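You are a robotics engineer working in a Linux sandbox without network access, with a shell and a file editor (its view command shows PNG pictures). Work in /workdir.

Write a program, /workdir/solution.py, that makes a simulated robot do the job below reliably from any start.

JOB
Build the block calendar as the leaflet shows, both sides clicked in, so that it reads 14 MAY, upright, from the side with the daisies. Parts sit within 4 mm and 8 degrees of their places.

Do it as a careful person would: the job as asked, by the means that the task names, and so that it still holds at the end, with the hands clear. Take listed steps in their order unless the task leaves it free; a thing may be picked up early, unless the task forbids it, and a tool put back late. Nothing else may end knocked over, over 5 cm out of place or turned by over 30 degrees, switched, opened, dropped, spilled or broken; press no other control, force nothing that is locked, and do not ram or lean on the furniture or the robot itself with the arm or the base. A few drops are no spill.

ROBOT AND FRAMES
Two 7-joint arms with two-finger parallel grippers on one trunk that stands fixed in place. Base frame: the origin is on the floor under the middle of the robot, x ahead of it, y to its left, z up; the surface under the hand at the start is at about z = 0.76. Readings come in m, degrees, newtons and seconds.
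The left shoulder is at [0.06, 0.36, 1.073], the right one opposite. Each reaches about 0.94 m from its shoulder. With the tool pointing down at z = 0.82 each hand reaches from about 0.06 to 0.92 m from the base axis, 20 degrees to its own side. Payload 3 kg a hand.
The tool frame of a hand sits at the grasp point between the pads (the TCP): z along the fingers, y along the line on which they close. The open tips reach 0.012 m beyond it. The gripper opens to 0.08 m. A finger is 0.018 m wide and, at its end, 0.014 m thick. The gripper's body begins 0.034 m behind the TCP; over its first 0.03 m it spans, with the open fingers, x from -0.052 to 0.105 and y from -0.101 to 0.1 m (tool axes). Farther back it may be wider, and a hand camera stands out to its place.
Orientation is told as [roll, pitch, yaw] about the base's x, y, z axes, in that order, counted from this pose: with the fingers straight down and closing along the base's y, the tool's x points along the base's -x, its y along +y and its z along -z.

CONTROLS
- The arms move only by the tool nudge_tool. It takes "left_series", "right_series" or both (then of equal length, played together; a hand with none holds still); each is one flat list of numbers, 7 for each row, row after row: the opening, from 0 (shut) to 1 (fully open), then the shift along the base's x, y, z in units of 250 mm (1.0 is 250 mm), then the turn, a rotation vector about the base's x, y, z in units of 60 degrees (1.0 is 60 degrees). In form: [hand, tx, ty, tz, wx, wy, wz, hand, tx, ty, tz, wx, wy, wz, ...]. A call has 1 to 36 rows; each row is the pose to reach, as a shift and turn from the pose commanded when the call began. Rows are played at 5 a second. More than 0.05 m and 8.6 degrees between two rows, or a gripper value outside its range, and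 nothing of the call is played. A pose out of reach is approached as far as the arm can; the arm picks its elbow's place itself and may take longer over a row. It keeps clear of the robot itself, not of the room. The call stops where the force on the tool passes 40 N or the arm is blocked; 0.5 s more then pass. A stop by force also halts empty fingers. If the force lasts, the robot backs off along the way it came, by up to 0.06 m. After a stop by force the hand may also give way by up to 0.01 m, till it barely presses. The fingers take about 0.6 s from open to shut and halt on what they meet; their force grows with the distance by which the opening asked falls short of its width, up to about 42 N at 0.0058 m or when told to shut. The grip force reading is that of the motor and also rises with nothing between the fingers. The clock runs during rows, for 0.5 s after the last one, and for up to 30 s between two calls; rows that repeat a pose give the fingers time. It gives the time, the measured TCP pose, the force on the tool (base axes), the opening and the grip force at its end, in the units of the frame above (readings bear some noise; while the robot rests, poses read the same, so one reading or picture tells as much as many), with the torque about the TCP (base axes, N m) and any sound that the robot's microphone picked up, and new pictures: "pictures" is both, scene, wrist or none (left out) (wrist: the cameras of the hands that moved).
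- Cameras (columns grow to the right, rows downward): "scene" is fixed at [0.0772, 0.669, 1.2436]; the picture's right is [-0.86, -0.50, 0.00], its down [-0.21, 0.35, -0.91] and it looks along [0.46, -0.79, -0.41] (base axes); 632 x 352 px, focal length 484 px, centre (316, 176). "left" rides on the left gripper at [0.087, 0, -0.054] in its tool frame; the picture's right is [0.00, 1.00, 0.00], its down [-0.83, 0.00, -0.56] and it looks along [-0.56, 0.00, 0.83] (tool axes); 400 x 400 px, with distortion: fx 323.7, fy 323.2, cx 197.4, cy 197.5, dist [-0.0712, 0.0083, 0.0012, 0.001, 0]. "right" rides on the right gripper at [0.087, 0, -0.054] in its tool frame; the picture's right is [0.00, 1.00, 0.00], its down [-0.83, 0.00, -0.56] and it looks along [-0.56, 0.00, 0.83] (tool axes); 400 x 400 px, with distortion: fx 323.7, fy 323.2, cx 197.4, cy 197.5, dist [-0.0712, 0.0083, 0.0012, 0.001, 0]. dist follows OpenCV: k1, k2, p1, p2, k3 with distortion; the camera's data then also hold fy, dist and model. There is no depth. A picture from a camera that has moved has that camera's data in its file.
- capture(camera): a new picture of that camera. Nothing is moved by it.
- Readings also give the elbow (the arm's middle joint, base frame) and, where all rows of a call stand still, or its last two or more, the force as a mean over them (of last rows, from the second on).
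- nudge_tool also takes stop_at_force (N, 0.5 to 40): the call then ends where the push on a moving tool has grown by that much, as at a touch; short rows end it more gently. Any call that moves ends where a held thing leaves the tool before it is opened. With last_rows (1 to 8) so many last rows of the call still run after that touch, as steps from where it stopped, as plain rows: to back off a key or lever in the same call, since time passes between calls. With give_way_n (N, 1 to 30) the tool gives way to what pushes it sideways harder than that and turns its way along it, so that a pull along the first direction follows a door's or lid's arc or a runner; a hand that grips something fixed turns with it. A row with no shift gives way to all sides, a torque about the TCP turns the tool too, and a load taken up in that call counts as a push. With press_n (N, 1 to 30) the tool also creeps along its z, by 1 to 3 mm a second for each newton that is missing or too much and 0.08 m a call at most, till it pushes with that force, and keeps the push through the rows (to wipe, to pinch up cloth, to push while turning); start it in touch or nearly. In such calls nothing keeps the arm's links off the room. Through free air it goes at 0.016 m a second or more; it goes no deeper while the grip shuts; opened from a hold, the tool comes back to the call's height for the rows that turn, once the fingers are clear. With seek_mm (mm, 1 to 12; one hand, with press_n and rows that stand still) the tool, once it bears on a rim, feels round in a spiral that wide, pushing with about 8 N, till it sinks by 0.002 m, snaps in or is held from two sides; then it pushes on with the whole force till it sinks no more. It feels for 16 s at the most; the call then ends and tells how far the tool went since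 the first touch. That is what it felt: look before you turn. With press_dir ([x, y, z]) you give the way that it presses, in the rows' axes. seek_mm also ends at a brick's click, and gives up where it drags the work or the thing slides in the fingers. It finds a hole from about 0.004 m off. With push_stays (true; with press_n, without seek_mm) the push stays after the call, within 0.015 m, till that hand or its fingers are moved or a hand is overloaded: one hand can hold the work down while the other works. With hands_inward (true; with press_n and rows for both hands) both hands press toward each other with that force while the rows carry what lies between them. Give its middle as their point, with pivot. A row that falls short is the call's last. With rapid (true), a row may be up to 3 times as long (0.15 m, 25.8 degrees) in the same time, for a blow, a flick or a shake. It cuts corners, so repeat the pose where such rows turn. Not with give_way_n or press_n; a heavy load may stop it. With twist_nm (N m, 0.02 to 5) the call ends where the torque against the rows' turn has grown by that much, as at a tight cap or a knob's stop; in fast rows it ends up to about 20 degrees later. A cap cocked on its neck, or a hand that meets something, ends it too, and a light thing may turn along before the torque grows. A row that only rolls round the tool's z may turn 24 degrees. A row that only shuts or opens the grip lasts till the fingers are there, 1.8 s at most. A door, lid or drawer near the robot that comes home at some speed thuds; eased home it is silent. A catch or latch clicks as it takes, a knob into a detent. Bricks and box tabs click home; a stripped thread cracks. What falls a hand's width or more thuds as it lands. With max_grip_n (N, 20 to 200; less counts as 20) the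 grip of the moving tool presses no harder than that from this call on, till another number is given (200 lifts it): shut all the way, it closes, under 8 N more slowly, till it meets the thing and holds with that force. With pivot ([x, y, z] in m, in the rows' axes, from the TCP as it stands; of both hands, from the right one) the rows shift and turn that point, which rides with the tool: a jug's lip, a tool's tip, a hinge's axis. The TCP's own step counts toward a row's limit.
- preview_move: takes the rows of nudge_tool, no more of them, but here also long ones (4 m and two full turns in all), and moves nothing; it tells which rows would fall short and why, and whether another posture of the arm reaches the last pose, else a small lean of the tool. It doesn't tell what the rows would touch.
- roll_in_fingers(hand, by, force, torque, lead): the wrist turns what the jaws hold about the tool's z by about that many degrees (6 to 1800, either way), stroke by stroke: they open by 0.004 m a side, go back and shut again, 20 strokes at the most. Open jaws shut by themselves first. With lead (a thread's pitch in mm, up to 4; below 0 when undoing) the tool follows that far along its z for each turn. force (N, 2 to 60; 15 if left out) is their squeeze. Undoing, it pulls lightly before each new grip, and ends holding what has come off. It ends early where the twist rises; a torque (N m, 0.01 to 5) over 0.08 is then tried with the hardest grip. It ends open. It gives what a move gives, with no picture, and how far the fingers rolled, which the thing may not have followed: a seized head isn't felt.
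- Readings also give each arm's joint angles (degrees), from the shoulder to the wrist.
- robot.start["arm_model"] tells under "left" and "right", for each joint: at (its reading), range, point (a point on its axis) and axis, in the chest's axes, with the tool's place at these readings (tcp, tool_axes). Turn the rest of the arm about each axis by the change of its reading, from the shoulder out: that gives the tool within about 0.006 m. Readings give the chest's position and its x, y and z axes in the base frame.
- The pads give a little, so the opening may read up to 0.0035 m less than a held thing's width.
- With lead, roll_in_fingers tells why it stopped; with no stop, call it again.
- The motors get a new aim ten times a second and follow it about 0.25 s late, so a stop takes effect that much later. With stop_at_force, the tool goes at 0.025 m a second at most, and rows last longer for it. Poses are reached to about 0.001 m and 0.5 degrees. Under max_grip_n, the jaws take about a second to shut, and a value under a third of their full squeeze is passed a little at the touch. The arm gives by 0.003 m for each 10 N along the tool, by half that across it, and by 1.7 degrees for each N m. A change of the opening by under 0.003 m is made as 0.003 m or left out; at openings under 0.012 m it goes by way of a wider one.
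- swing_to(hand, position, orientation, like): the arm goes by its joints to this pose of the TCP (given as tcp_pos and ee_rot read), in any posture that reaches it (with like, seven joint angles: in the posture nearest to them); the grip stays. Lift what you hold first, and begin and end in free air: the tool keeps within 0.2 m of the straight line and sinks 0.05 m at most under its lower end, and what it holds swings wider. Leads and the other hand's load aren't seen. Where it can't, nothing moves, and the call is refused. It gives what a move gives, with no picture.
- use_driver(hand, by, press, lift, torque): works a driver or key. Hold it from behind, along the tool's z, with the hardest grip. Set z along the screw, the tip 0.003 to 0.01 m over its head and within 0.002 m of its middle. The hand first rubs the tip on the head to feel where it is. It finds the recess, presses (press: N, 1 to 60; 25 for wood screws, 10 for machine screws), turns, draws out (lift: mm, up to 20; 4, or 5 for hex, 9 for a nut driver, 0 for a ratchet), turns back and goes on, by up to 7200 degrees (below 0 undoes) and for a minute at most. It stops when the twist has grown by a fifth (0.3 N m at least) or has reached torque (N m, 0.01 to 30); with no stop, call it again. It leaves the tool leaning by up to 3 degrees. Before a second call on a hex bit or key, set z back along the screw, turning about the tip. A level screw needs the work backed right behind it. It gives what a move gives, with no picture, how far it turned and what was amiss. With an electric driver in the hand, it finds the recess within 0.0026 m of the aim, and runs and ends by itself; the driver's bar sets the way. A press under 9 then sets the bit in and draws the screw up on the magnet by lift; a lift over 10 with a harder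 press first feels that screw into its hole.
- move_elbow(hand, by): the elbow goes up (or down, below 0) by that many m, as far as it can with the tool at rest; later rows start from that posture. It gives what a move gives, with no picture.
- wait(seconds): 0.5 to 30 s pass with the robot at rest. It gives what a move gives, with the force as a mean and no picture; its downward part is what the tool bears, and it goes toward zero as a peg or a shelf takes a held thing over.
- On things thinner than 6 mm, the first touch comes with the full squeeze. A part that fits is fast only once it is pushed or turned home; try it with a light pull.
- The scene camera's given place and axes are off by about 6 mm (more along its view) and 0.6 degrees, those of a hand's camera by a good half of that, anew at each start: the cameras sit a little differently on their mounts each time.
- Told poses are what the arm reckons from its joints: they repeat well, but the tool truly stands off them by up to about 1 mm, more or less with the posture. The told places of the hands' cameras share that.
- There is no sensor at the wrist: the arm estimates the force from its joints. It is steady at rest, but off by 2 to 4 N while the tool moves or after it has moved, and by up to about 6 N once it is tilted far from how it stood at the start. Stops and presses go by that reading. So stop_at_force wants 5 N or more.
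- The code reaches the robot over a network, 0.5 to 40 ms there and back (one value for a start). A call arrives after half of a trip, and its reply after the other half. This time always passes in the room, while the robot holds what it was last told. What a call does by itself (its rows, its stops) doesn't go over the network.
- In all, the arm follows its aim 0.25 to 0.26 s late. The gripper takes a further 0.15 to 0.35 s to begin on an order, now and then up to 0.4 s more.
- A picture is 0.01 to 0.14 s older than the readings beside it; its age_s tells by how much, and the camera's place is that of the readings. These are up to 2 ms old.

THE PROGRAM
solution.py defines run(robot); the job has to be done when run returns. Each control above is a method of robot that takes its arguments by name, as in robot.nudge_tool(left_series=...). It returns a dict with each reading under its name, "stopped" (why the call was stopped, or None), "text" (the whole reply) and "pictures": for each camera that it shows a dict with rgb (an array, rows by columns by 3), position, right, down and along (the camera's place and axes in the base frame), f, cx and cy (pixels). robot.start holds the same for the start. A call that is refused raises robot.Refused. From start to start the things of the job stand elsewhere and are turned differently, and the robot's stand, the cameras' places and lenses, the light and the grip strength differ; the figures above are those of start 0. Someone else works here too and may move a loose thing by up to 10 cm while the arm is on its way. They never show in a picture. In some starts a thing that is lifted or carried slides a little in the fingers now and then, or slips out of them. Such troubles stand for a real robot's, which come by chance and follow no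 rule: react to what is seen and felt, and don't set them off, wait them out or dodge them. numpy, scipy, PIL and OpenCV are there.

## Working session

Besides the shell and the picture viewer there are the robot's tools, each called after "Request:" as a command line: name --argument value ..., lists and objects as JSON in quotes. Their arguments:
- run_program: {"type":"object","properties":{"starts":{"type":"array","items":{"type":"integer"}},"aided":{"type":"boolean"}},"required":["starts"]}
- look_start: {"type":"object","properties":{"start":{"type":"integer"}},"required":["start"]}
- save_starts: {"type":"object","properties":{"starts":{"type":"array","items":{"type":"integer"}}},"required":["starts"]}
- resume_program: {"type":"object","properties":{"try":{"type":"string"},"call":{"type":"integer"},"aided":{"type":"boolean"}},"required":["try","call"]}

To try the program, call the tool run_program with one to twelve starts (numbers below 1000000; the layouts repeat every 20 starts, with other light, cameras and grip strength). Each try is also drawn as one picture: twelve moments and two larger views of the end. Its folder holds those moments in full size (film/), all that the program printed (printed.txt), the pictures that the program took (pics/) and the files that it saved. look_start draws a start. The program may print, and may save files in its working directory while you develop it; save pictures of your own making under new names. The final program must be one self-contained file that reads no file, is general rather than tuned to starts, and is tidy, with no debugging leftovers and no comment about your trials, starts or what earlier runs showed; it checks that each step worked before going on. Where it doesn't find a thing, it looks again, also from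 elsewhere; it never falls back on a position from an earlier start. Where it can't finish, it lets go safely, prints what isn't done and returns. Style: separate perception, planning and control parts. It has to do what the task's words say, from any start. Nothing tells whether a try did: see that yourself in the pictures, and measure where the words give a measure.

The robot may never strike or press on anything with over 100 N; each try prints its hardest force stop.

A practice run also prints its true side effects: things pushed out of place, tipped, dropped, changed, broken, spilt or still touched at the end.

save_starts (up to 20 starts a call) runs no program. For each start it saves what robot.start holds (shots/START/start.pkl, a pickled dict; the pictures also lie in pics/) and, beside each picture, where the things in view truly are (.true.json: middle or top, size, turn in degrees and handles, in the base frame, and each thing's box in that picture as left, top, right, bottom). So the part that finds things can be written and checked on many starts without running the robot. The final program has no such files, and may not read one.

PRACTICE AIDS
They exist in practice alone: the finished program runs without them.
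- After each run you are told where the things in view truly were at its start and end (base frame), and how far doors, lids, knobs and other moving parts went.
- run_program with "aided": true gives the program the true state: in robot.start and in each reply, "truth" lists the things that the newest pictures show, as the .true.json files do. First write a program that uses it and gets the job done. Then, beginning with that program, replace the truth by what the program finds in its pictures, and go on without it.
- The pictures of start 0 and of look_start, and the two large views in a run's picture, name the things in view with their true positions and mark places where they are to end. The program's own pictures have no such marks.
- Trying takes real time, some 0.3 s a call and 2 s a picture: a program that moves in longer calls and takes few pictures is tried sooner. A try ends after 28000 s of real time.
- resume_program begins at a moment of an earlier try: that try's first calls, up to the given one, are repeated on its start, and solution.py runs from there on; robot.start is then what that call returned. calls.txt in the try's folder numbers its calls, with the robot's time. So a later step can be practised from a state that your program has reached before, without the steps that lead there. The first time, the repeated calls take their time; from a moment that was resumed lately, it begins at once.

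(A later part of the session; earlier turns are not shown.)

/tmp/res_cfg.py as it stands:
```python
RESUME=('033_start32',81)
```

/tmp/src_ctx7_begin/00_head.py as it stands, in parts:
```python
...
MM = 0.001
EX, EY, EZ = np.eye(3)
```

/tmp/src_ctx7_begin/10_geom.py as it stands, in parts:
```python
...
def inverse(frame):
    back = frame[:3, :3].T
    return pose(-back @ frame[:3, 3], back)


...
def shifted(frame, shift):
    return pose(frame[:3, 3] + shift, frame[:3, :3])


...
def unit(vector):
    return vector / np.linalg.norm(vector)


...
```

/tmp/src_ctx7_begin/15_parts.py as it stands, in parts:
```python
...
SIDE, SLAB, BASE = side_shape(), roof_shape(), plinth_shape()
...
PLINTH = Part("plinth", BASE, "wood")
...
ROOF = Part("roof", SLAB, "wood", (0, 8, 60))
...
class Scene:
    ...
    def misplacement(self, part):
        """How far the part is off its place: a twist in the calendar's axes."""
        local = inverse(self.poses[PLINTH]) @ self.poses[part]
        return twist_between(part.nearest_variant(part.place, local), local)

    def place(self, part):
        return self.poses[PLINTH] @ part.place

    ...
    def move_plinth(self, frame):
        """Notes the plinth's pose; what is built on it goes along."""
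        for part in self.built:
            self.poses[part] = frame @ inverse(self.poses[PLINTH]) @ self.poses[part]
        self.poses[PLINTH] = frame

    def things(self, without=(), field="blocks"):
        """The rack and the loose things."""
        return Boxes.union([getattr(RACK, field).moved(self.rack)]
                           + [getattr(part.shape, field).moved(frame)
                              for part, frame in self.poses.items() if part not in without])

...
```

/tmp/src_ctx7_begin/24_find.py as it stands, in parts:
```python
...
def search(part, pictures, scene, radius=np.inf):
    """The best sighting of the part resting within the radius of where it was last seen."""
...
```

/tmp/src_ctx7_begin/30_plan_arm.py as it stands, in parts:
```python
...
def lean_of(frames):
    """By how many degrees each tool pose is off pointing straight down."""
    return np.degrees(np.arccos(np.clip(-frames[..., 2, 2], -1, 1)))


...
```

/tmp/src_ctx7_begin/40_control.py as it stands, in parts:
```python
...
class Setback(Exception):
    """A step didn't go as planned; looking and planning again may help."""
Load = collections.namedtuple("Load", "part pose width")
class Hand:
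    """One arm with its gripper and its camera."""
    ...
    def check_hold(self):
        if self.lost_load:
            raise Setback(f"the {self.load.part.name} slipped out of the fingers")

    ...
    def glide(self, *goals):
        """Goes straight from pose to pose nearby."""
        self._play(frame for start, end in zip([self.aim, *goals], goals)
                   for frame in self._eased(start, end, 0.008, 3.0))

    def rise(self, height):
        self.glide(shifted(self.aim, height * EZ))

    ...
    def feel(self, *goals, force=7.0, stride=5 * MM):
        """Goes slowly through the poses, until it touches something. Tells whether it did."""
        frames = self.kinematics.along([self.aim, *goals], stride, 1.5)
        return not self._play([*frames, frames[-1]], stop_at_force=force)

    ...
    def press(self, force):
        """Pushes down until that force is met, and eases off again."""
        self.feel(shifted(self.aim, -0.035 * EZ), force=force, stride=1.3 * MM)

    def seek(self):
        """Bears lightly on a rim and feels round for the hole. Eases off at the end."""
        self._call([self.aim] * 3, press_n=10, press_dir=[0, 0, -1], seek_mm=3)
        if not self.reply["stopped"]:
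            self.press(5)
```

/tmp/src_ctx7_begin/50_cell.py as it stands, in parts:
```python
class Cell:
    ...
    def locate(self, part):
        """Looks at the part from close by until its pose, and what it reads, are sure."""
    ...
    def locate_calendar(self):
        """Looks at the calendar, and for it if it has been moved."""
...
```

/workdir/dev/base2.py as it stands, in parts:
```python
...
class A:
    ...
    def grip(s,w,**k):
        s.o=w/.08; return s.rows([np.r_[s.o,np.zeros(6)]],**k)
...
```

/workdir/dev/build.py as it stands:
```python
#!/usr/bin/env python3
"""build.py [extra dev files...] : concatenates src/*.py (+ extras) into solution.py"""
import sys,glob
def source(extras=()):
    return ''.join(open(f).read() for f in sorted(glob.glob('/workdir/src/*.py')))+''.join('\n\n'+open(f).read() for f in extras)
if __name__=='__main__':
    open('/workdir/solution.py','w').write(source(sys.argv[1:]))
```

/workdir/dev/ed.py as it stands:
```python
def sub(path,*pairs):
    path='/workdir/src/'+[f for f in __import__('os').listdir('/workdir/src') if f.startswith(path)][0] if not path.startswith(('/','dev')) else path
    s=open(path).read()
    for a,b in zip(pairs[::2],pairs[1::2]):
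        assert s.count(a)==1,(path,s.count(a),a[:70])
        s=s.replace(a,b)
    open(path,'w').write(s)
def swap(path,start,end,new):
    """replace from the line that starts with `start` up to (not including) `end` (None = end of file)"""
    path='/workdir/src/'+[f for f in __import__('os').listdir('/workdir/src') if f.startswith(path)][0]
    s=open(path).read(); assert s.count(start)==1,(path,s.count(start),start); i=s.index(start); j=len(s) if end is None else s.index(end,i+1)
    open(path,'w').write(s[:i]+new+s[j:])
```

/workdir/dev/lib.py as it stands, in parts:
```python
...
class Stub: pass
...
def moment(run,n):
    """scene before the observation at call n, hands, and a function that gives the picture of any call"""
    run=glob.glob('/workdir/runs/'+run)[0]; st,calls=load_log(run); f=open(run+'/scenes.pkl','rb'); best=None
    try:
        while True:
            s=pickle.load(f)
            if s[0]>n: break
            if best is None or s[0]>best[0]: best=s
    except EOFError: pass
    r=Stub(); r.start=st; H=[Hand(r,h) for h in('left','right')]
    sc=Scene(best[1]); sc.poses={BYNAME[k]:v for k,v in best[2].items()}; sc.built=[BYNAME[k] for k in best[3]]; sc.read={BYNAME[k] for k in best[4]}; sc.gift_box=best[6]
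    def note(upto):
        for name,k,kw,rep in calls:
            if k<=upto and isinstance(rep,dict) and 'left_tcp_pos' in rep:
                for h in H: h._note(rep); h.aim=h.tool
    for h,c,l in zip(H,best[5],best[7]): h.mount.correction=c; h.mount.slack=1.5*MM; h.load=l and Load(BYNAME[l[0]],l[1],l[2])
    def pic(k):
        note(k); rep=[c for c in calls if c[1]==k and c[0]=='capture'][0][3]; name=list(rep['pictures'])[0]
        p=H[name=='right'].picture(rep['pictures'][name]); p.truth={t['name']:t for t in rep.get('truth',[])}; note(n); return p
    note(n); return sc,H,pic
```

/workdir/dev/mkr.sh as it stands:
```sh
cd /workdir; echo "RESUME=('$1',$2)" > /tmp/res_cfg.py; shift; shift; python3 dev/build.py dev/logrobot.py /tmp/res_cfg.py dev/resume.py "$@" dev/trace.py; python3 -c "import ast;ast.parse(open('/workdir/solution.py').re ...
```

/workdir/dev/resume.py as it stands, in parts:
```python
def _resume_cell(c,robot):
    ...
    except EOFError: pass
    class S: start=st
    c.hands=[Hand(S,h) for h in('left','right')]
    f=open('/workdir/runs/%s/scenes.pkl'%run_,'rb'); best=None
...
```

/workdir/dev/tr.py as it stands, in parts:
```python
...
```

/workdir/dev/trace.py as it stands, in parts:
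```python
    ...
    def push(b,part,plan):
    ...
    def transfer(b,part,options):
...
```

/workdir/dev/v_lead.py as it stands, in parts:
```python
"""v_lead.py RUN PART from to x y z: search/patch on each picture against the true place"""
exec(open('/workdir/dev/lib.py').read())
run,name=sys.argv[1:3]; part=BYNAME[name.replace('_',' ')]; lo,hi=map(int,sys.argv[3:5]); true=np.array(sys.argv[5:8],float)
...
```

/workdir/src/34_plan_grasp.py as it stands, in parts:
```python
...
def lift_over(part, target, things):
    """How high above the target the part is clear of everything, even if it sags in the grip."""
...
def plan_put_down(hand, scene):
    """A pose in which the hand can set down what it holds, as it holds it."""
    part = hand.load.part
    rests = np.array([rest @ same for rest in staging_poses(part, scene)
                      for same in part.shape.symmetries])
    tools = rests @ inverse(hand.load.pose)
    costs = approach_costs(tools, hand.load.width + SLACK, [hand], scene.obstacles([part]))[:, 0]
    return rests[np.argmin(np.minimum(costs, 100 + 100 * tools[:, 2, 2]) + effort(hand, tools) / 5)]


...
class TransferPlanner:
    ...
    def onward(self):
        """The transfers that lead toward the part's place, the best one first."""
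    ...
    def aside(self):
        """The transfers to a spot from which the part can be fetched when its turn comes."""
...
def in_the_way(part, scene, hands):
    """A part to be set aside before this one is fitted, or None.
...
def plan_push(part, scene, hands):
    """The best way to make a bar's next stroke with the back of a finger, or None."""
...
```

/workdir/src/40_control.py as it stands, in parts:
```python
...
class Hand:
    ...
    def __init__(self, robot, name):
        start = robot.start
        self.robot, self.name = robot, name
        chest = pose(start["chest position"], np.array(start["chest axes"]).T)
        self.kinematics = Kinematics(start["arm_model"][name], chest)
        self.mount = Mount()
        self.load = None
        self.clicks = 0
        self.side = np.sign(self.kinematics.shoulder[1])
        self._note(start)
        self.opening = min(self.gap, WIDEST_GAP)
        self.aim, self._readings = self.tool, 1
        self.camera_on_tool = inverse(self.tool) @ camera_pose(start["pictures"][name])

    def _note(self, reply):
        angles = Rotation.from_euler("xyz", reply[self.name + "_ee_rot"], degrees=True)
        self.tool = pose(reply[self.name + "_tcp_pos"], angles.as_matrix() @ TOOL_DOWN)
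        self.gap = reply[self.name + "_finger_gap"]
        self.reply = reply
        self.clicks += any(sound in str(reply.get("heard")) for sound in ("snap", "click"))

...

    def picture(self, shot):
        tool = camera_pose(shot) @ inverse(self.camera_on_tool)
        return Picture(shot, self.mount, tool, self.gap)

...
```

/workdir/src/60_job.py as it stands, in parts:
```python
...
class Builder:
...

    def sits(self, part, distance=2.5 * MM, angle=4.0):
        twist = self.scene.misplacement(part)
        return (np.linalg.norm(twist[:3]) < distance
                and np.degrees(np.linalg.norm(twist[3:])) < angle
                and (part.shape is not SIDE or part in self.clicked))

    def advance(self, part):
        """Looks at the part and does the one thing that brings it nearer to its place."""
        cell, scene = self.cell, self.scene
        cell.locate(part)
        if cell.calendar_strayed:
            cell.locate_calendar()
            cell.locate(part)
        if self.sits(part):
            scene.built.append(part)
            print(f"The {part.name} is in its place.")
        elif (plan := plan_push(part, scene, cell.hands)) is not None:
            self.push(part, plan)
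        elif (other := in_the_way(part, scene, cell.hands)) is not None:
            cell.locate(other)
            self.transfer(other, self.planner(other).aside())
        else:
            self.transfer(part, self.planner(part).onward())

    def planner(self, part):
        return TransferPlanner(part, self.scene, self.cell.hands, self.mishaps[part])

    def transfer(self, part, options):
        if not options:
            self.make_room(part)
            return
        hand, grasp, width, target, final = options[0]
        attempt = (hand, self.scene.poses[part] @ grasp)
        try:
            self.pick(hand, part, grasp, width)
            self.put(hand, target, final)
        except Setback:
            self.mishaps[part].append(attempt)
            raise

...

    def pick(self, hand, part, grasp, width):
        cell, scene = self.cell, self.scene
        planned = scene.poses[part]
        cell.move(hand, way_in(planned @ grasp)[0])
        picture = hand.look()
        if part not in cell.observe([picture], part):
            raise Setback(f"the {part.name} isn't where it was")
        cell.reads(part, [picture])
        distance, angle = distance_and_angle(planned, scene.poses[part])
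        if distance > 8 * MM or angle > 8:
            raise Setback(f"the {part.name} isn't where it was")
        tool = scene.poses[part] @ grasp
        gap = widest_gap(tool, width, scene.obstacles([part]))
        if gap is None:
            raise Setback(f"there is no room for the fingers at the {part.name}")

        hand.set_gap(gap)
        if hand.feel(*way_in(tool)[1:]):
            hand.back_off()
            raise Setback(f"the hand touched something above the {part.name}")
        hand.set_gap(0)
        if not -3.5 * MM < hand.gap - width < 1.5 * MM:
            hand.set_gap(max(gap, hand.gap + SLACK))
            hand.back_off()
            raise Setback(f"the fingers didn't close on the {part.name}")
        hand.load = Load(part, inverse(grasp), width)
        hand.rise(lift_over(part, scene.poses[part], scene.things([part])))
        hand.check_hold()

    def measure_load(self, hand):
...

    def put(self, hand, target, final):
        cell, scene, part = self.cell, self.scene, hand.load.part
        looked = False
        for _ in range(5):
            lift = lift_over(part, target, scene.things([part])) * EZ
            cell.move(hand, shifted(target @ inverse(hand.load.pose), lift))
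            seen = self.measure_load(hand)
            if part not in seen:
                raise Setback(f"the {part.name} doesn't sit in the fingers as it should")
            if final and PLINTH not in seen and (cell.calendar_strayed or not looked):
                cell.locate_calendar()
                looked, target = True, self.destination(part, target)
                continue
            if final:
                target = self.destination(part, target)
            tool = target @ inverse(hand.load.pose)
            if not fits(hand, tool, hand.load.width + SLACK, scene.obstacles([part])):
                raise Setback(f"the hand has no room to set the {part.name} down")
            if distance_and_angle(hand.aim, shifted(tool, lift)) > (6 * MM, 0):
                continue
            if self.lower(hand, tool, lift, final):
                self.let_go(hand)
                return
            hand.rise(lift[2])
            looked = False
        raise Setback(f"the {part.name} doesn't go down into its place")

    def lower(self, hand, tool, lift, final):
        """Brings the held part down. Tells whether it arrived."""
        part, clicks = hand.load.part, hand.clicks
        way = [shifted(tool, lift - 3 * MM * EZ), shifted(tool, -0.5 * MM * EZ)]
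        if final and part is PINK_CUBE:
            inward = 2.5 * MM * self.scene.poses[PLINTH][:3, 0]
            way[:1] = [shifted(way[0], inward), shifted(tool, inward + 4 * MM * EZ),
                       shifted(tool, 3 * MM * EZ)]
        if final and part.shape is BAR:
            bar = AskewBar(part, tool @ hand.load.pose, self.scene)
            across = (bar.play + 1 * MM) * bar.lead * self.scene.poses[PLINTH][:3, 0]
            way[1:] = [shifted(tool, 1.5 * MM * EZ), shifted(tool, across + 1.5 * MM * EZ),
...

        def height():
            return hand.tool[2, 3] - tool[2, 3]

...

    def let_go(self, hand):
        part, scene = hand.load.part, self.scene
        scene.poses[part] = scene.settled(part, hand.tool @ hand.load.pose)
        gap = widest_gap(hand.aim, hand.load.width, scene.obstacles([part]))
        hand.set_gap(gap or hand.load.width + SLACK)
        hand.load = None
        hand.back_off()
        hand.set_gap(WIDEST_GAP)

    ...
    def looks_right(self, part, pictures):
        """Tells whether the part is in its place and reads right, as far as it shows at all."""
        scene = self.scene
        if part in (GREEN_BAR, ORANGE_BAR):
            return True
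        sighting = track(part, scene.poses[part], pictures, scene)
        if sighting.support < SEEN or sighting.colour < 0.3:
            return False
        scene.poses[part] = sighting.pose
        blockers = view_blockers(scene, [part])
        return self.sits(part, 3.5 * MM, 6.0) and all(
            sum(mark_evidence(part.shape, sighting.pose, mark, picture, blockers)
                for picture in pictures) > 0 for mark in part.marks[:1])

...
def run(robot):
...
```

View /workdir/dev/m.png

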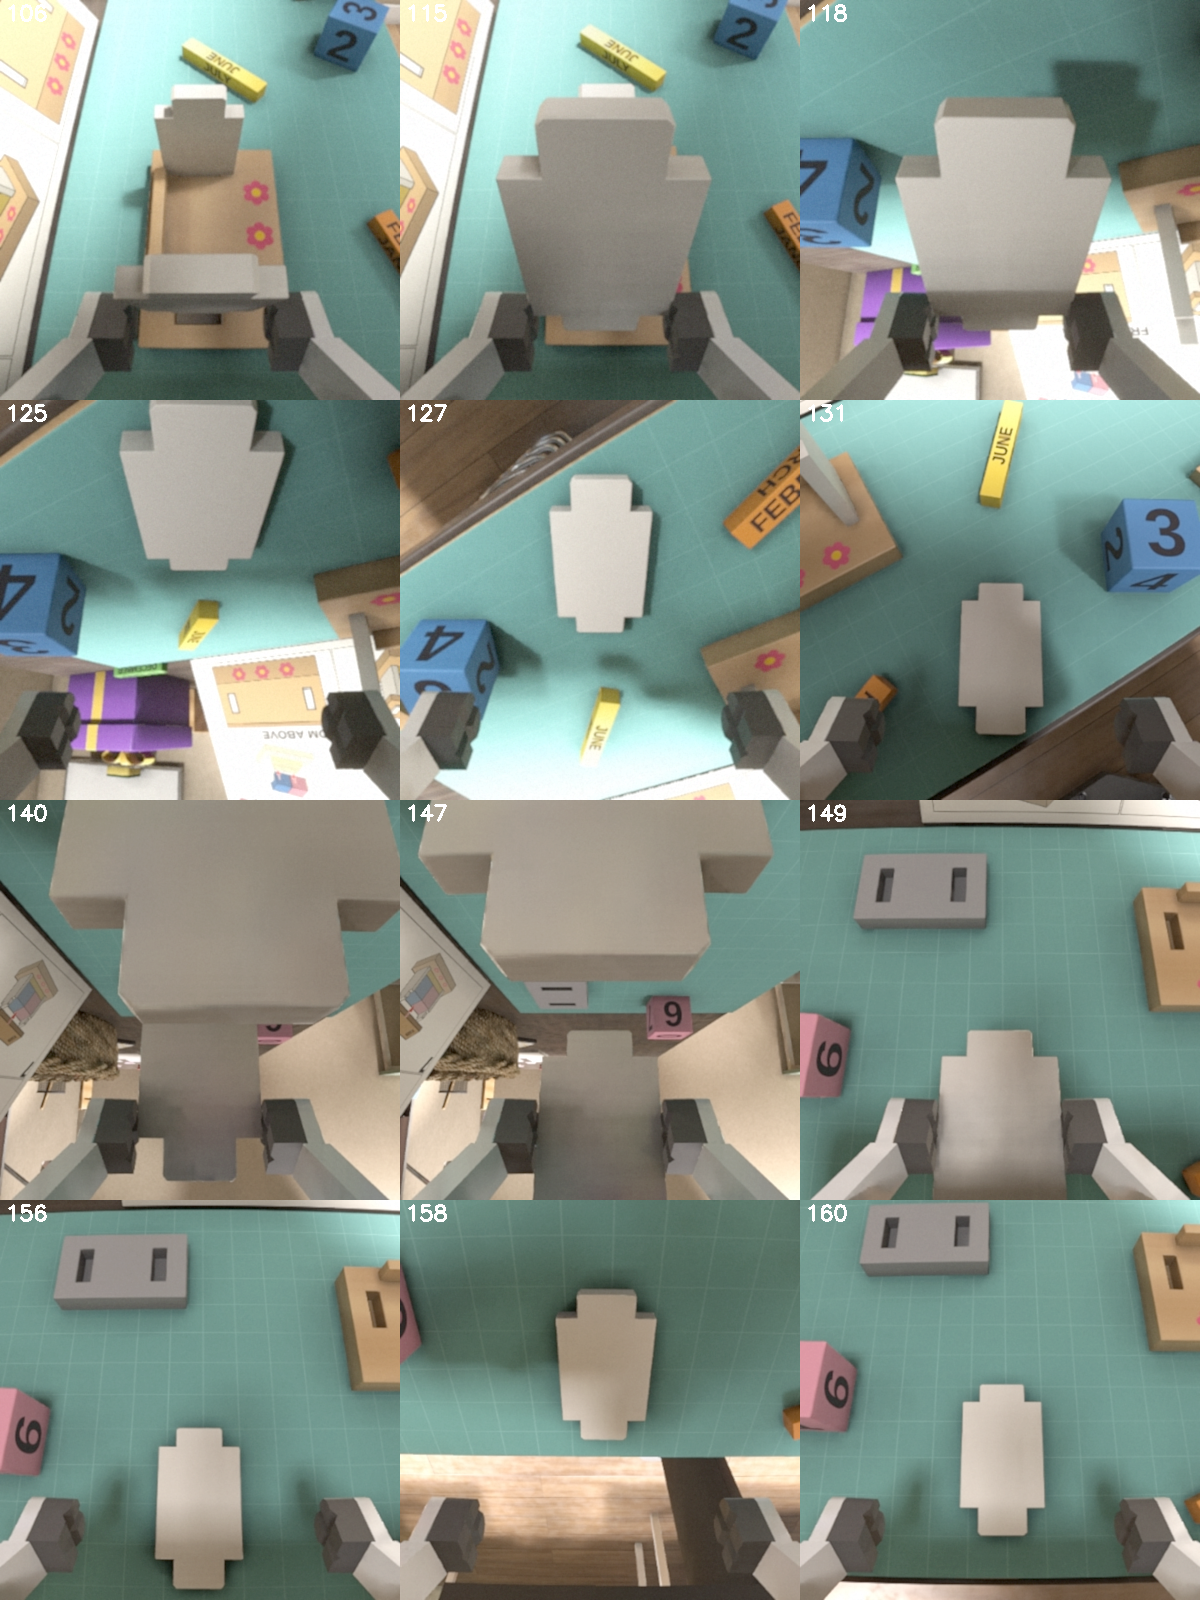

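```bash
cd /workdir; cat > /tmp/ins.py <<'E'
import glob,re,sys
for r in sorted(glob.glob('/workdir/runs/'+sys.argv[1])):
    try: L=open(r+'/trace.txt').read().split('\n')
    except: continue
    cur=None
    for l in L:
        m=re.search(r'TRANSFER (left|right) side (\w+) w(\d+).*-> \[.* ([\d.]+) *\] yaw \S+ tilt (\d+) True',l)
        if m: cur=[r.split('/')[-1],m[1],m[2],'w'+m[3],'tilt'+m[5]]; z0=float(m[4]); held=False; continue
        if 'TRANSFER' in l or 'sits' in l or 'Trying' in l:
            if cur: print(*cur, l.split('off')[-1][:40] if 'sits' in l else 'X')
            cur=None
        if cur is None: continue
        if 'track_load' in l: held=True
        m=re.search(r'feel \w+ (\w+) z ([\d.]+)',l)
        if m and held: cur.append('%.1f'%((float(m[2])-z0)*1000)+('*' if 'snap' in l else ''))
        if ' seek ' in l: cur.append('seek')
E
python3 /tmp/ins.py '0[23][0-9]_*' | cut -c1-130 | tail -75
```

```text
026_start5 right left w8 tilt0 1.5 0.0*  -0.1 -0.1 -0.0 0.0 -0.0 0.3
026_start5 left left w8 tilt0 0.4 -2.5*  0.2 0.6 -1.7 0.0 0.0 -0.1
026_start6 right right w8 tilt0 9.3 1.5 0.5*  0.1 -0.0 -0.1 -0.0 -0.0 -0.1
026_start6 left left w8 tilt0 1.3 0.1*  0.2 0.0 -0.0 0.0 0.0 -0.2
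026_start7 right left w8 tilt8 0.3 -1.1*  -0.0 -0.3 -0.0 0.1 -0.0 0.1
026_start7 left left w8 tilt0 0.8 -0.5*  0.2 -0.2 -0.1 -0.0 0.0 -0.0
027_start11 right left w8 tilt0 0.3 -0.8*  -0.1 -0.3 0.0 -0.0 -0.0 0.2
027_start11 left right w8 tilt0 1.6 0.2*  0.0 0.0 -0.0 0.0 -0.0 0.6
027_start14 right left w8 tilt0 1.3 0.3*  -0.3 -0.2 0.0 0.0 -0.0 -0.0
027_start14 left left w8 tilt0 1.1 0.1*  -0.1 0.0 0.0 -0.1 0.0 -0.6
027_start15 right left w8 tilt0 8.7 -0.6*  0.1 -0.5 -0.1 -0.0 0.0 -0.8
027_start15 left left w8 tilt0 1.1 -0.1*  0.0 -0.1 0.0 0.0 0.1 -0.5
027_start16 right left w8 tilt0 9.4 1.5 0.3*  -0.5 -0.3 0.0 -0.0 0.0 0.0
027_start16 left left w8 tilt0 0.8 -0.3*  -0.1 -0.1 -0.1 -0.0 -0.1 -0.1
027_start17 right left w8 tilt0 0.3 -0.6*  -0.2 -0.2 0.0 -0.0 -0.0 -0.1
027_start17 left left w8 tilt0 1.0 -0.3*  -0.1 0.1 -0.0 0.0 -0.1 0.0
027_start9 right left w8 tilt0 1.1 0.1*  -0.1 0.0 -0.0 0.1 0.0 0.1
027_start9 left left w8 tilt0 X
027_start9 left left w42 tilt60 8.7 8.0 4.3*  0.2 -0.0 -0.0 0.1 0.0 -0.0
028_start11 right left w8 tilt0 8.1 1.3 0.2*  -0.1 -0.4 0.0 -0.0 -0.0 -0.0
028_start11 left right w8 tilt0 X
028_start11 left left w8 tilt0 1.4 0.1*  0.1 -0.4 -0.0 -0.0 0.0 0.1
028_start17 right left w8 tilt0 1.8 0.6*  -0.2 -0.1 -0.0 -0.1 -0.1 0.0
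028_start17 left left w8 tilt0 X
028_start17 left left w8 tilt15 16.4 16.1 16.1 15.0 seek 17.3 16.9 -1.6*  -0.0 0.4 -0.1 -0.1 -0.1 -1.2
028_start5 right left w8 tilt0 X
028_start5 right left w42 tilt46 7.4 -6.0*  0.0 -0.1 0.0 0.0 -0.1 -0.3
028_start5 left left w8 tilt0 X
028_start5 left left w8 tilt15 17.2 17.0 16.7 seek 7.7*  0.2 0.1 -0.0 -0.1 -0.1 0.5
028_start7 right left w8 tilt8 0.3 -1.0*  0.0 -0.4 -0.1 0.1 0.0 0.2
028_start7 left left w8 tilt0 X
028_start7 left left w8 tilt0 1.1 -0.3*  0.0 -0.1 -0.1 -0.0 -0.1 0.1
029_start21 right left w8 tilt0 X
029_start21 right left w42 tilt30 X
029_start21 right right w8 tilt53 9.1 9.1 9.1 8.9 seek 9.0 9.0 8.9 seek -7.5 -13.6 2.4 2.3 2.1 seek -13.3 -13.6 X
029_start21 right left w8 tilt0 9.6 9.4 8.9 1.0 seek -0.3*  -0.1 1.3 0.1 0.1 -0.0 -0.1
029_start21 left left w8 tilt0 X
029_start21 left left w8 tilt0 2.3 1.0*  0.1 -0.1 -0.0 0.1 0.1 0.1
029_start22 right left w8 tilt0 X
029_start22 right left w8 tilt0 8.6 8.3 7.8 seek -0.8*  0.1 0.1 -0.0 -0.2 -0.0 0.4
029_start22 left left w8 tilt0 X
029_start23 right left w8 tilt0 X
029_start23 right right w8 tilt0 -0.7*  -0.1 0.1 -0.0 0.1 -0.0 0.0
029_start23 left left w8 tilt0 X
029_start24 right left w8 tilt8 X
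029_start24 right left w42 tilt39 10.7 2.7 -6.9*  -0.2 -0.1 -0.0 -0.0 0.0 0.8
029_start24 left left w8 tilt0 25.1 X
029_start24 left left w8 tilt0 8.7 1.0 -0.6*  0.0 -0.0 0.1 -0.2 0.0 -0.5
029_start26 right left w8 tilt0 X
029_start28 right right w8 tilt30 7.7 0.8 -0.5*  -0.1 -0.4 0.0 0.1 -0.0 0.3
029_start28 left left w8 tilt15 X
029_start28 left left w8 tilt44 1.7 0.8*  0.2 0.1 -0.0 0.1 -0.0 -0.0
031_start23 left right w42 tilt39 11.5 15.6 X
031_start23 left right w42 tilt39 X
031_start23 left left w42 tilt60 9.6 2.3 -17.5*  0.1 -0.2 -0.1 0.1 0.0 -0.9
032_start23 left left w42 tilt46 10.4 2.8 -16.9*  0.1 -0.2 0.1 0.1 0.2 -0.1
033_start21 right left w8 tilt0 0.6 -0.7*  0.1 -0.3 -0.0 0.1 -0.0 -0.4
033_start21 left left w8 tilt0 X
033_start22 right left w8 tilt0 X
033_start22 right left w8 tilt0 9.0 8.7 7.9 0.1* seek  0.0 -0.1 -0.0 -0.1 -0.0 0.1
033_start22 left left w8 tilt0 7.9 1.5 0.4*  0.2 -0.1 -0.0 0.1 0.0 0.3
033_start25 right left w8 tilt0 2.6 1.0*  -0.1 0.1 -0.0 0.1 -0.1 0.6
033_start25 left left w8 tilt0 X
033_start25 left left w8 tilt0 7.8 1.0 -0.3*  0.1 0.2 -0.1 -0.2 -0.1 -0.2
033_start26 right left w8 tilt0 1.3 0.2*  -0.1 0.1 -0.0 0.1 -0.1 -0.2
033_start26 left left w8 tilt0 X
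033_start26 left right w8 tilt8 1.4 -0.1*  -0.0 0.1 -0.2 -0.0 0.0 -0.1
033_start30 right right w8 tilt15 9.7 9.6 9.6 seek -0.7*  -0.1 0.2 0.0 -0.2 -0.0 -0.1
033_start30 left left w8 tilt0 1.8 0.6*  0.1 -0.1 -0.0 0.0 -0.0 0.1
033_start32 right left w8 tilt0 X
034_start32 right left w8 tilt0 1.5 0.2*  -0.2 0.0 -0.0 0.1 -0.1 0.4
034_start32 left left w42 tilt60 11.0 11.0 9.8 8.0 seek -17.9 X
034_start32 left right w42 tilt39 14.4 14.3 11.1 -13.3 X
034_start32 left right w42 tilt39 10.6 10.6 10.5 seek -23.8*  -7.0 1.3 -0.0 0.1 0.0 1.0
034_start32 left left w8 tilt0 X
```

```bash
cd /workdir; grep -n "def lean_of" -A4 src/*.py; grep -n "def unit" -A3 src/*.py; cat dev/trace.py; cat > /tmp/e19.py <<'E'
exec(open('/workdir/dev/ed.py').read())
swap('60','    def sits(self','    def planner(self','''    def sits(self, part, distance=2.5 * MM, angle=4.0):
        twist = self.scene.misplacement(part)
        return (np.linalg.norm(twist[:3]) < distance
                and np.degrees(np.linalg.norm(twist[3:])) < angle)

    def advance(self, part):
        """Looks at the part and does the one thing that brings it nearer to its place."""
        cell, scene = self.cell, self.scene
        cell.locate(part)
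        if cell.calendar_strayed:
            cell.locate_calendar()
            cell.locate(part)
        if self.sits(part) and (part.shape is not SIDE or part in self.clicked):
            scene.built.append(part)
            print(f"The {part.name} is in its place.")
        elif part in self.clicked:
            shift = (scene.poses[part] - scene.place(part))[:3, 3] * (1, 1, 0)
            scene.move_plinth(shifted(scene.poses[PLINTH], shift))
            cell.calendar_strayed = True
            raise Setback(f"the plinth has shifted with the {part.name}")
        elif (plan := plan_push(part, scene, cell.hands)) is not None:
            self.push(part, plan)
        elif (other := in_the_way(part, scene, cell.hands)) is not None:
            cell.locate(other)
            self.transfer(other, self.planner(other).aside())
        else:
            self.transfer(part, self.planner(part).onward())

''')
sub('60','''            self.pick(hand, part, grasp, width)
            self.put(hand, target, final)
''','''            self.grip(hand, part, grasp, width)
            if not (final and part.shape is SIDE and self.sits(part, 5 * MM, 6.0)
                    and self.click(hand, hand.tool)):
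                self.carry(hand, target, final)
            self.let_go(hand)
''','''    def pick(self, hand, part, grasp, width):''','''    def grip(self, hand, part, grasp, width):''',
'''        hand.load = Load(part, inverse(grasp), width)
        hand.rise(lift_over(part, scene.poses[part], scene.things([part])))
        hand.check_hold()
''','''        hand.load = Load(part, inverse(grasp), width)
        hand.clicked = False
''','''    def put(self, hand, target, final):
        cell, scene, part = self.cell, self.scene, hand.load.part
        looked = False
''','''    def carry(self, hand, target, final):
        """Lifts the gripped part and brings it down at the target."""
        cell, scene, part = self.cell, self.scene, hand.load.part
        hand.rise(lift_over(part, scene.poses[part], scene.things([part])))
        hand.check_hold()
        looked = False
''','''                self.let_go(hand)
                return
            hand.rise''','''                return
            hand.rise''','''        part, clicks = hand.load.part, hand.clicks
''','''        part = hand.load.part
''')
swap('60','''
        def height():''','    def let_go(self','''        if part.shape is SIDE or (part is ROOF and final):
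            self.find_slot(hand, tool)
        if hand.height_over(tool) > 5 * MM:
            return False
        # A side that is held by its edges or from aside would slide in the fingers under a press.
        backed = hand.load.width < 10 * MM and lean_of(tool) < 25
        return not (final and part.shape is SIDE and backed) or self.click(hand, tool)

    @staticmethod
    def find_slot(hand, tool):
        """Feels about for the way in, for as long as a tab stands on the rim of its slot."""
        def on_rim():
            return 5 * MM < hand.height_over(tool) < 15 * MM

        across = unit(np.cross(EZ, tool[:3, 1]))
        for shift in (0, 1.2, -1.2, 2.4, -2.4) if hand.load.part.shape is SIDE else ():
            if shift and on_rim():
                goal, lift = shifted(tool, shift * MM * across), 2 * MM * EZ
                hand.glide(shifted(hand.aim, lift), shifted(goal, hand.height_over(tool) * EZ + lift))
                hand.feel(goal, stride=2 * MM)
            if on_rim():
                hand.press(12)
        if on_rim():
            hand.seek()

    def click(self, hand, tool):
        """Presses the held side home in its slot. Tells whether it was heard to click."""
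        for force in (27, 36):
            if hand.height_over(tool) > -12 * MM and not hand.clicked:
                hand.press(force)
        if hand.clicked:
            self.clicked.add(hand.load.part)
        return hand.clicked

''')
sub('60','''        return not (final and part.shape is SIDE and backed) or self.click(hand, tool)
''','''        if final and part.shape is SIDE and (backed or hand.clicked):
            return self.click(hand, tool)
        return True
''','''        return self.sits(part, 3.5 * MM, 6.0) and all(''','''        return self.sits(part, 3.5 * MM, 6.0) and all(''')
sub('40','        self.clicks = 0\n','        self.clicked = False\n','        self.clicks += any(','        self.clicked |= any(',
'''    def picture(self, shot):''','''    def height_over(self, tool):
        return self.tool[2, 3] - tool[2, 3]

    def picture(self, shot):''')
E
python3 /tmp/e19.py; grep -n "clicks\|'pick'\|'put'\|\.put\b\|\.pick\b" dev/*.py src/*.py
```

```text
src/30_plan_arm.py:18:def lean_of(frames):
src/30_plan_arm.py-19-    """By how many degrees each tool pose is off pointing straight down."""
src/30_plan_arm.py-20-    return np.degrees(np.arccos(np.clip(-frames[..., 2, 2], -1, 1)))
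src/30_plan_arm.py-21-
src/30_plan_arm.py-22-
src/10_geom.py:73:def unit(vector):
src/10_geom.py-74-    return vector / np.linalg.norm(vector)
src/10_geom.py-75-
src/10_geom.py-76-
_run=run
def _f(tw): return ' '.join('%.1f'%v for v in np.r_[tw[:3]*1000,np.degrees(tw[3:])])
def run(robot):
    replay=type(robot).__name__=='Replay'
    if not replay: robot=LogRobot(robot)
    out=open('trace.txt' if not replay else '/tmp/trace.txt','w')
    import builtins
    def P(*a): builtins.print('[%d %.0fs]'%(robot.n,robot.t),*a,file=out,flush=True)
    globals()['TRACE']=P
    import builtins
    def pr(*a):
        P('>>',*a)
        if 'is in its place' not in a[0] and 'Trying' not in a[0]: builtins.print('[%d]'%robot.n,*a)
    globals()['print']=pr
    def wrap(owner,name,show):
        old=getattr(owner,name) if not isinstance(owner,dict) else owner[name]
        def new(*a,**k):
            r=old(*a,**k); s=show(r,*a,**k)
            if s: P(name,s)
            return r
        if isinstance(owner,dict): owner[name]=new
        else: setattr(owner,name,new)
    g=globals(); S=lambda s:'s%.2f c%.2f v%.2f n%.0f'%(s.support,s.colour,s.in_view,s.length)
    wrap(g,'track',lambda r,p,guess,*a: r.in_view>.3 and (p is g.get('WANTED') or r.in_view>.8 and r.merit<.6) and '%s %s d %s'%(p.name,S(r),_f(twist_between(guess,r.pose))))
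    wrap(g,'search_calendar',lambda r,pic,sc:'%s d %s'%(S(r),_f(twist_between(sc.poses[PLINTH],r.pose))))
    wrap(g,'search_gift_box',lambda r,pics,sc:'%s at %s'%(S(r),r.pose is not None and (r.pose[:3,3].round(4),heading(r.pose[:,0]))))
    wrap(g,'track_calendar',lambda r,guess,pics,sc,*a: r.in_view>.3 and not a and '%s d %s'%(S(r),_f(twist_between(sc.poses[PLINTH],r.pose))))
    wrap(g,'track_load',lambda r,p,guess,pic,sc:'%s %s d(tool) %s'%(p.name,S(r),_f(twist_between(inverse(pic.tool)@guess,inverse(pic.tool)@r.pose))))
    wrap(g,'search',lambda r,p,*a: r.merit>.25 and '%s %s dbt%.2f at %s'%(p.name,S(r),r.doubt,r.pose[:3,3].round(3)))
    wrap(g,'search_tumbled',lambda r,p,guess,pics,sc:'%s %s dbt%.2f n=%d at %s tilt %.0f d %s'%(p.name,S(r),r.doubt,len(pics),r.pose[:3,3].round(3),tilt(r.pose),_f(twist_between(guess,least_turned(r.pose@p.shape.symmetries,guess)))))
    wrap(Hand,'unwind',lambda r,h:'%s q %s'%(h.name,h.reply[h.name+'_joint angles']))
    wrap(Cell,'hunt',lambda r,c,p:'%s lead %s'%(p.name,c.scene.poses[p][:3,3].round(3)))
    wrap(g,'read_marks',lambda r,p,f,*a:'%s lead %.2f turned %.0f'%(p.name,r[1],distance_and_angle(f,r[0])[1]))
    wrap(Mount,'calibrate',lambda r,m,*a:'%s %s'%(r is not None,_f(twist_between(np.eye(4),m.correction))))
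    wrap(Builder,'sits',lambda r,b,p,*a:'%s %s off %s'%(p.name,r,_f(b.scene.misplacement(p))))
    wrap(Hand,'feel',lambda r,h,*a,**k:'%s %s z %.4f err %s F %s %s'%(h.name,r,h.tool[2,3],_f(twist_between(a[-1],h.tool)),h.reply[h.name+'_force'],h.reply.get('heard','')))
    wrap(Hand,'seek',lambda r,h,*a,**k:'%s %s z %.4f F %s %s %s'%(a,k,h.tool[2,3],h.reply[h.name+'_force'],h.reply.get('heard',''),(h.reply['stopped'] or '')[:90]))
    wrap(Hand,'_call',lambda r,h,fr,**k:(not r) and 'press_n' not in k and 'was asked' not in str(h.reply['stopped']) and '%s %s | %s q %s'%(h.name,(h.reply['stopped'] or 'short')[:110],_f(twist_between(fr[-1],h.tool)),h.reply[h.name+'_joint angles']))
    wrap(Hand,'set_gap',lambda r,h,gap: gap==0 and '%s %.1f %.0fN q %s'%(h.name,h.gap*1000,h.reply[h.name+'_grasp_force'],np.round(h.reply[h.name+'_joint angles'])))
    oldo=Cell.observe
    snaps=open('scenes.pkl' if not replay else '/tmp/scenes.pkl','wb')
    def observe(c,pics,wanted=None):
        sc=c.scene; _pickle.dump((robot.n,sc.board,{p.name:f for p,f in sc.poses.items()},[p.name for p in sc.built],[p.name for p in sc.read],[h.mount.correction for h in c.hands],sc.gift_box,[h.load and (h.load.part.name,h.load.pose,h.load.width) for h in c.hands]),snaps); snaps.flush()
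        g['WANTED']=wanted; return oldo(c,pics,wanted)
    Cell.observe=observe
    wrap(Builder,'looks_right',lambda r,b,p,pics: '%s %s %s'%(p.name,r,[round(mark_evidence(p.shape,b.scene.poses[p],m,q,view_blockers(b.scene,[p])),2) for m in p.marks[:1] for q in pics]))
    oldp=Builder.push
    def push(b,part,plan):
        P('PUSH',part.name,plan.hand.name,'gap %.0f'%(plan.gap*1000),plan.start[:3,3].round(3),'tilt %.0f'%np.degrees(np.arccos(-plan.start[2,2])),((plan.end-plan.start)[:3,3]*1000).round(0)); return oldp(b,part,plan)
    Builder.push=push
    old=Builder.transfer
    def transfer(b,part,options):
        if options:
            t=options[0]; d=lambda T:'%s yaw %.0f tilt %.0f'%(T[:3,3].round(3),np.degrees(tool_yaw(T)),np.degrees(np.arccos(-T[2,2])))
            P('TRANSFER',part.name,t.hand.name,'w%.0f'%(t.width*1000),(t.grasp[:3,3]*1000).round(0),d(b.scene.poses[part]@t.grasp),'->',d(t.target@t.grasp),t.final)
        return old(b,part,options)
    Builder.transfer=transfer
    oldi=Builder.__init__
    def init(b,r): oldi(b,r); g['BUILDER']=b
    Builder.__init__=init
    _run(robot)
dev/plan_all.py:10:            if not T: line.append('NO PLAN %s take %.1f put %.1f'%(p.name,P.take.min(),P.put.min())); bad=True; break
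src/34_plan_grasp.py:200:        self.put = self.grasps.costs_at(self.targets, hands, Boxes.union(
src/34_plan_grasp.py:205:        if not np.isfinite(self.take).any() or not np.isfinite(self.put).any():
src/34_plan_grasp.py:207:        found = self._ranked(self.take + self.put, self.targets, True)
src/34_plan_grasp.py:208:        if not found or found[0][0] > self.take.min() + self.put.min() + self.REGRASP + 1.5:
src/34_plan_grasp.py:243:        at_rest, to_go = costs[:len(rests) * turns], self.put.min(0)
```

```bash
cd /workdir; wc -l runs/034_start32/calls.txt; sed -n '80,84p;172,178p' runs/034_start32/calls.txt | cut -c1-150; python3 dev/tr.py 034_start32 90 97 -a | cut -c1-140; cat dev/logrobot.py
```

```text
430 runs/034_start32/calls.txt
80 164.2 s nudge_tool
81 164.2 s capture
82 165.0 s nudge_tool
83 165.9 s nudge_tool
84 166.6 s nudge_tool
172 362.5 s nudge_tool
173 363.6 s nudge_tool
174 364.6 s nudge_tool
175 364.6 s capture
176 375.9 s nudge_tool
177 378.4 s nudge_tool
178 378.4 s capture
[94] track left side s0.97 c0.94 v1.00 n33 d -0.3 1.6 0.2 -0.1 -0.1 0.3
[94] sits left side False off 130.3 -101.0 -39.5 46.4 -81.2 46.4
[94] TRANSFER left side left w42 [-12.   0.   5.] [0.581 0.025 0.781] yaw -30 tilt 30 -> [0.684 0.166 0.814] yaw 91 tilt 60 True
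[97] track_calendar s0.87 c0.76 v0.49 n30 d -0.4 0.3 -0.7 -0.1 0.0 -0.4
[97] track left side s0.80 c0.94 v1.00 n34 d 0.0 0.1 0.0 0.1 0.2 -0.1
[97] search left side s0.80 c0.94 v1.00 n34 dbt0.00 at [0.584 0.023 0.77 ]
import pickle as _pickle, time as _time
class LogRobot:
    """dev only: records every call so that a try can be replayed offline"""
    def __init__(s,robot):
        s.r=robot; s.start=robot.start; s.Refused=robot.Refused; s.f=open('log.pkl','wb'); s.n=0; s.truth=robot.start.get('truth'); s.t=0
        _pickle.dump(s.strip(robot.start),s.f)
    def strip(s,rep):
        rep=dict(rep)
        rep['pictures']={k:{a:b for a,b in v.items() if a!='rgb'} for k,v in (rep.get('pictures') or {}).items()}
        return rep
    def note(s,**k): _pickle.dump(('note',s.n,k,None),s.f); s.f.flush()
    def __getattr__(s,name):
        def call(**k):
            s.n+=1
            try: rep=getattr(s.r,name)(**k)
            except s.Refused as e:
                print('REFUSED',s.n,name,e); _pickle.dump((name,s.n,k,str(e)),s.f); raise
            s.truth=rep.get('truth',s.truth); s.t=rep.get('t',s.t)
            _pickle.dump((name,s.n,k,s.strip(rep)),s.f); s.f.flush()
            return rep
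        return call
NAMES={'green month bar':GREEN_BAR,'orange month bar':ORANGE_BAR,'yellow month bar':YELLOW_BAR,'pink date cube':PINK_CUBE,'blue date cube':BLUE_CUBE,'calendar roof':ROOF,'calendar plinth':PLINTH}
def true_scene(truth):
    b=([t for t in truth if t['name']=='teal work board']+[dict(centre=np.array(t['centre'])-[.032,0,0],yaw=-90) for t in truth if t['name']=='calendar plinth']+[dict(centre=np.array(t['centre'])-[.07,.177,0],yaw=-90) for t in sorted(truth,key=lambda t:t['centre'][1]) if t['name']=='calendar side'])[0]
    sc=Scene(pose((*b['centre'][:2],.766),turn(EZ,b['yaw'])))
    sc.poses[PLINTH]=pose(sc.board[:3,3]+[.032,0,.016],turn(EZ,-90))
    sides=sorted([t for t in truth if t['name']=='calendar side'],key=lambda t:t['centre'][1])
    for p,t in zip((RIGHT_SIDE,LEFT_SIDE),sides): sc.poses[p]=pose(np.array(t['centre'])-[0,0,.0013],turn(EZ,t['yaw']))
    for t in truth:
        if t['name'] in NAMES:
            p=NAMES[t['name']]; sc.poses[p]=pose(np.array(t['centre'])+[0,0,.002*(p is PLINTH)],turn(EZ,t['yaw']))
    return sc
```

```bash
cd /workdir; sh dev/mkr.sh 034_start32 94
```

```text
(no output)
```

Request:
resume_program --try "034_start32" --call 175 --aided true

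```text
start 32: the program crashed; ended at 365 s after 0 calls; force stops 0; side effects: none; picture: runs/035_start32/film.png
truly, at the start (base frame, m): green month bar middle [0.795, -0.183, 0.766], turned -88.0 degrees; orange month bar middle [0.56, 0.129, 0.772], turned 113.0 degrees; yellow month bar middle [0.668, -0.03, 0.772], turned -42.0 degrees; pink date cube middle [0.608, 0.367, 0.785], turned -92.0 degrees; blue date cube middle [0.703, 0.205, 0.785], turned -111.0 degrees; calendar roof middle [0.579, -0.19, 0.771], turned 98.0 degrees; calendar side middle [0.715, 0.333, 0.809], turned -90.0 degrees; calendar side middle [0.715, 0.287, 0.809], turned -90.0 degrees; box lid middle [0.87, -0.26, 0.857], turned -90.0 degrees; teal work board middle [0.645, 0.11, 0.77], turned -90.0 degrees; calendar plinth middle [0.677, 0.11, 0.78], turned -90.0 degrees; gift box middle [0.87, -0.26, 0.808], turned -90.0 degrees; long marker cap middle [0.871, 0.432, 0.775], turned 83.0 degrees
truly, at the end (base frame, m): green month bar middle [0.795, -0.183, 0.766], turned -88.0 degrees; orange month bar middle [0.56, 0.129, 0.772], turned 113.0 degrees; yellow month bar middle [0.668, -0.03, 0.772], turned -42.0 degrees; pink date cube middle [0.608, 0.367, 0.785], turned -92.0 degrees; blue date cube middle [0.565, -0.06, 0.785], turned -120.0 degrees; calendar roof middle [0.579, -0.19, 0.771], turned 98.0 degrees; calendar side middle [0.584, 0.025, 0.77], turned 79.0 degrees; teal work board middle [0.645, 0.11, 0.77], turned -90.0 degrees; calendar plinth middle [0.677, 0.11, 0.78], turned -90.0 degrees; calendar leaflet middle [0.876, 0.109, 0.893], turned -90.0 degrees; top right drawer cabinet drawer middle [0.688, -0.1, 0.537], slid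 to 0.0 (shut 0.0, open 0.315); blue card offcut middle [0.91, -0.121, 0.76], turned -28.0 degrees; box lid middle [0.87, -0.26, 0.857], turned -90.0 degrees; gift box middle [0.87, -0.26, 0.808], turned -90.0 degrees; second right drawer cabinet drawer middle [0.688, -0.1, 0.441], slid to 0.0 (shut 0.0, open 0.315)
truly, parts that move: top right drawer cabinet drawer slides from 0 (shut) to 315 (open) mm: 0 at the start, 0 to 0 on the way, 0 at the end; second right drawer cabinet drawer slides from 0 (shut) to 315 (open) mm: 0 at the start, 0 to 0 on the way, 0 at the end; lemon print bag clip lever turns from 0 (shut) to 20 (open) degrees: -0 at the start, -0 to -0 on the way, -0 at the end; embosser lever turns from -22 (shut) to 2 (open) degrees: -22 at the start, -22 to -22 on the way, -22 at the end
Traceback (most recent call last):
  File "solution.py", line 2772, in run
    _run(robot)
    ~~~~^^^^^^^
  File "solution.py", line 2634, in run
    builder = Builder(robot)
  File "solution.py", line 2770, in init
    def init(b,r): oldi(b,r); g['BUILDER']=b
                   ~~~~^^^^^
  File "solution.py", line 2708, in _binit
    def _binit(b,r): _bi(b,r); b.clicked={p for p in b.scene.built if p.shape is SIDE}
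                     ~~~^^^^^
  File "solution.py", line 2300, in __init__
    self.cell = Cell(robot)
                ~~~~^^^^^^^
  File "solution.py", line 2691, in _resume_cell
    c.hands=[Hand(S,h) for h in('left','right')]
             ~~~~^^^^^
  File "solution.py", line 1886, in __init__
    self.camera_on_tool = inverse(self.tool) @ camera_pose(start["pictures"][name])
                                                           ~~~~~~~~~~~~~~~~~^^^^^^
KeyError: 'right'
```

```bash
cd /workdir; python3 dev/tr.py 035_start32 | cut -c1-170 | head -120
```

```text
(no output)
```

```bash
cd /workdir; python3 - <<'E'
exec(open('/workdir/dev/ed.py').read())
sub('dev/resume.py','''    class S: start=st
''','''    import glob
    for r in sorted(glob.glob('/workdir/runs/*_'+run_.split('_')[1]+'/log.pkl'))[::-1]:
        if len(st['pictures'])<3:
            try: st=_pickle.load(open(r,'rb'))
            except EOFError: pass
    class S: start=st
''')
sub('dev/lib.py','''    r=Stub(); r.start=st; H=[Hand(r,h) for h in('left','right')]
''','''    for q in sorted(glob.glob('/workdir/runs/*_'+run.split('_')[-1]+'/log.pkl'))[::-1]:
        if len(st['pictures'])<3:
            try: st=pickle.load(open(q,'rb'))
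            except EOFError: pass
    r=Stub(); r.start=st; H=[Hand(r,h) for h in('left','right')]
''')
E
sh dev/mkr.sh 034_start32 94
```

```text
(no output)
```

Request:
resume_program --try "034_start32" --call 175 --aided true

```text
start 32: the program ran to its end; ended at 835 s after 233 calls; force stops 0; side effects: none; picture: runs/036_start32/film.png
truly, at the start (base frame, m): green month bar middle [0.795, -0.183, 0.766], turned -88.0 degrees; orange month bar middle [0.56, 0.129, 0.772], turned 113.0 degrees; yellow month bar middle [0.668, -0.03, 0.772], turned -42.0 degrees; pink date cube middle [0.608, 0.367, 0.785], turned -92.0 degrees; blue date cube middle [0.703, 0.205, 0.785], turned -111.0 degrees; calendar roof middle [0.579, -0.19, 0.771], turned 98.0 degrees; calendar side middle [0.715, 0.333, 0.809], turned -90.0 degrees; calendar side middle [0.715, 0.287, 0.809], turned -90.0 degrees; box lid middle [0.87, -0.26, 0.857], turned -90.0 degrees; teal work board middle [0.645, 0.11, 0.77], turned -90.0 degrees; calendar plinth middle [0.677, 0.11, 0.78], turned -90.0 degrees; gift box middle [0.87, -0.26, 0.808], turned -90.0 degrees; long marker cap middle [0.871, 0.432, 0.775], turned 83.0 degrees
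truly, at the end (base frame, m): yellow month bar middle [0.677, 0.116, 0.788], turned -88.0 degrees; pink date cube middle [0.688, 0.137, 0.813], turned -88.0 degrees; blue date cube middle [0.689, 0.098, 0.813], turned -88.0 degrees; calendar roof middle [0.689, 0.117, 0.842], turned 92.0 degrees; calendar side middle [0.69, 0.074, 0.811], turned -88.0 degrees; calendar side middle [0.688, 0.16, 0.811], turned -88.0 degrees
truly, parts that move: top right drawer cabinet drawer slides from 0 (shut) to 315 (open) mm: 0 at the start, 0 to 0 on the way, 0 at the end; second right drawer cabinet drawer slides from 0 (shut) to 315 (open) mm: 0 at the start, 0 to 0 on the way, 0 at the end; embosser lever turns from -22 (shut) to 2 (open) degrees: -22 at the start, -22 to -22 on the way, -22 at the end; lemon print bag clip lever turns from 0 (shut) to 20 (open) degrees: -0 at the start, -0 to -0 on the way, -0 at the end; grey floral bag clip lever turns from 0 (shut) to 20 (open) degrees: -0 at the start, -0 to -0 on the way, -0 at the end
[232] The calendar is built and reads 14 MAY.
```

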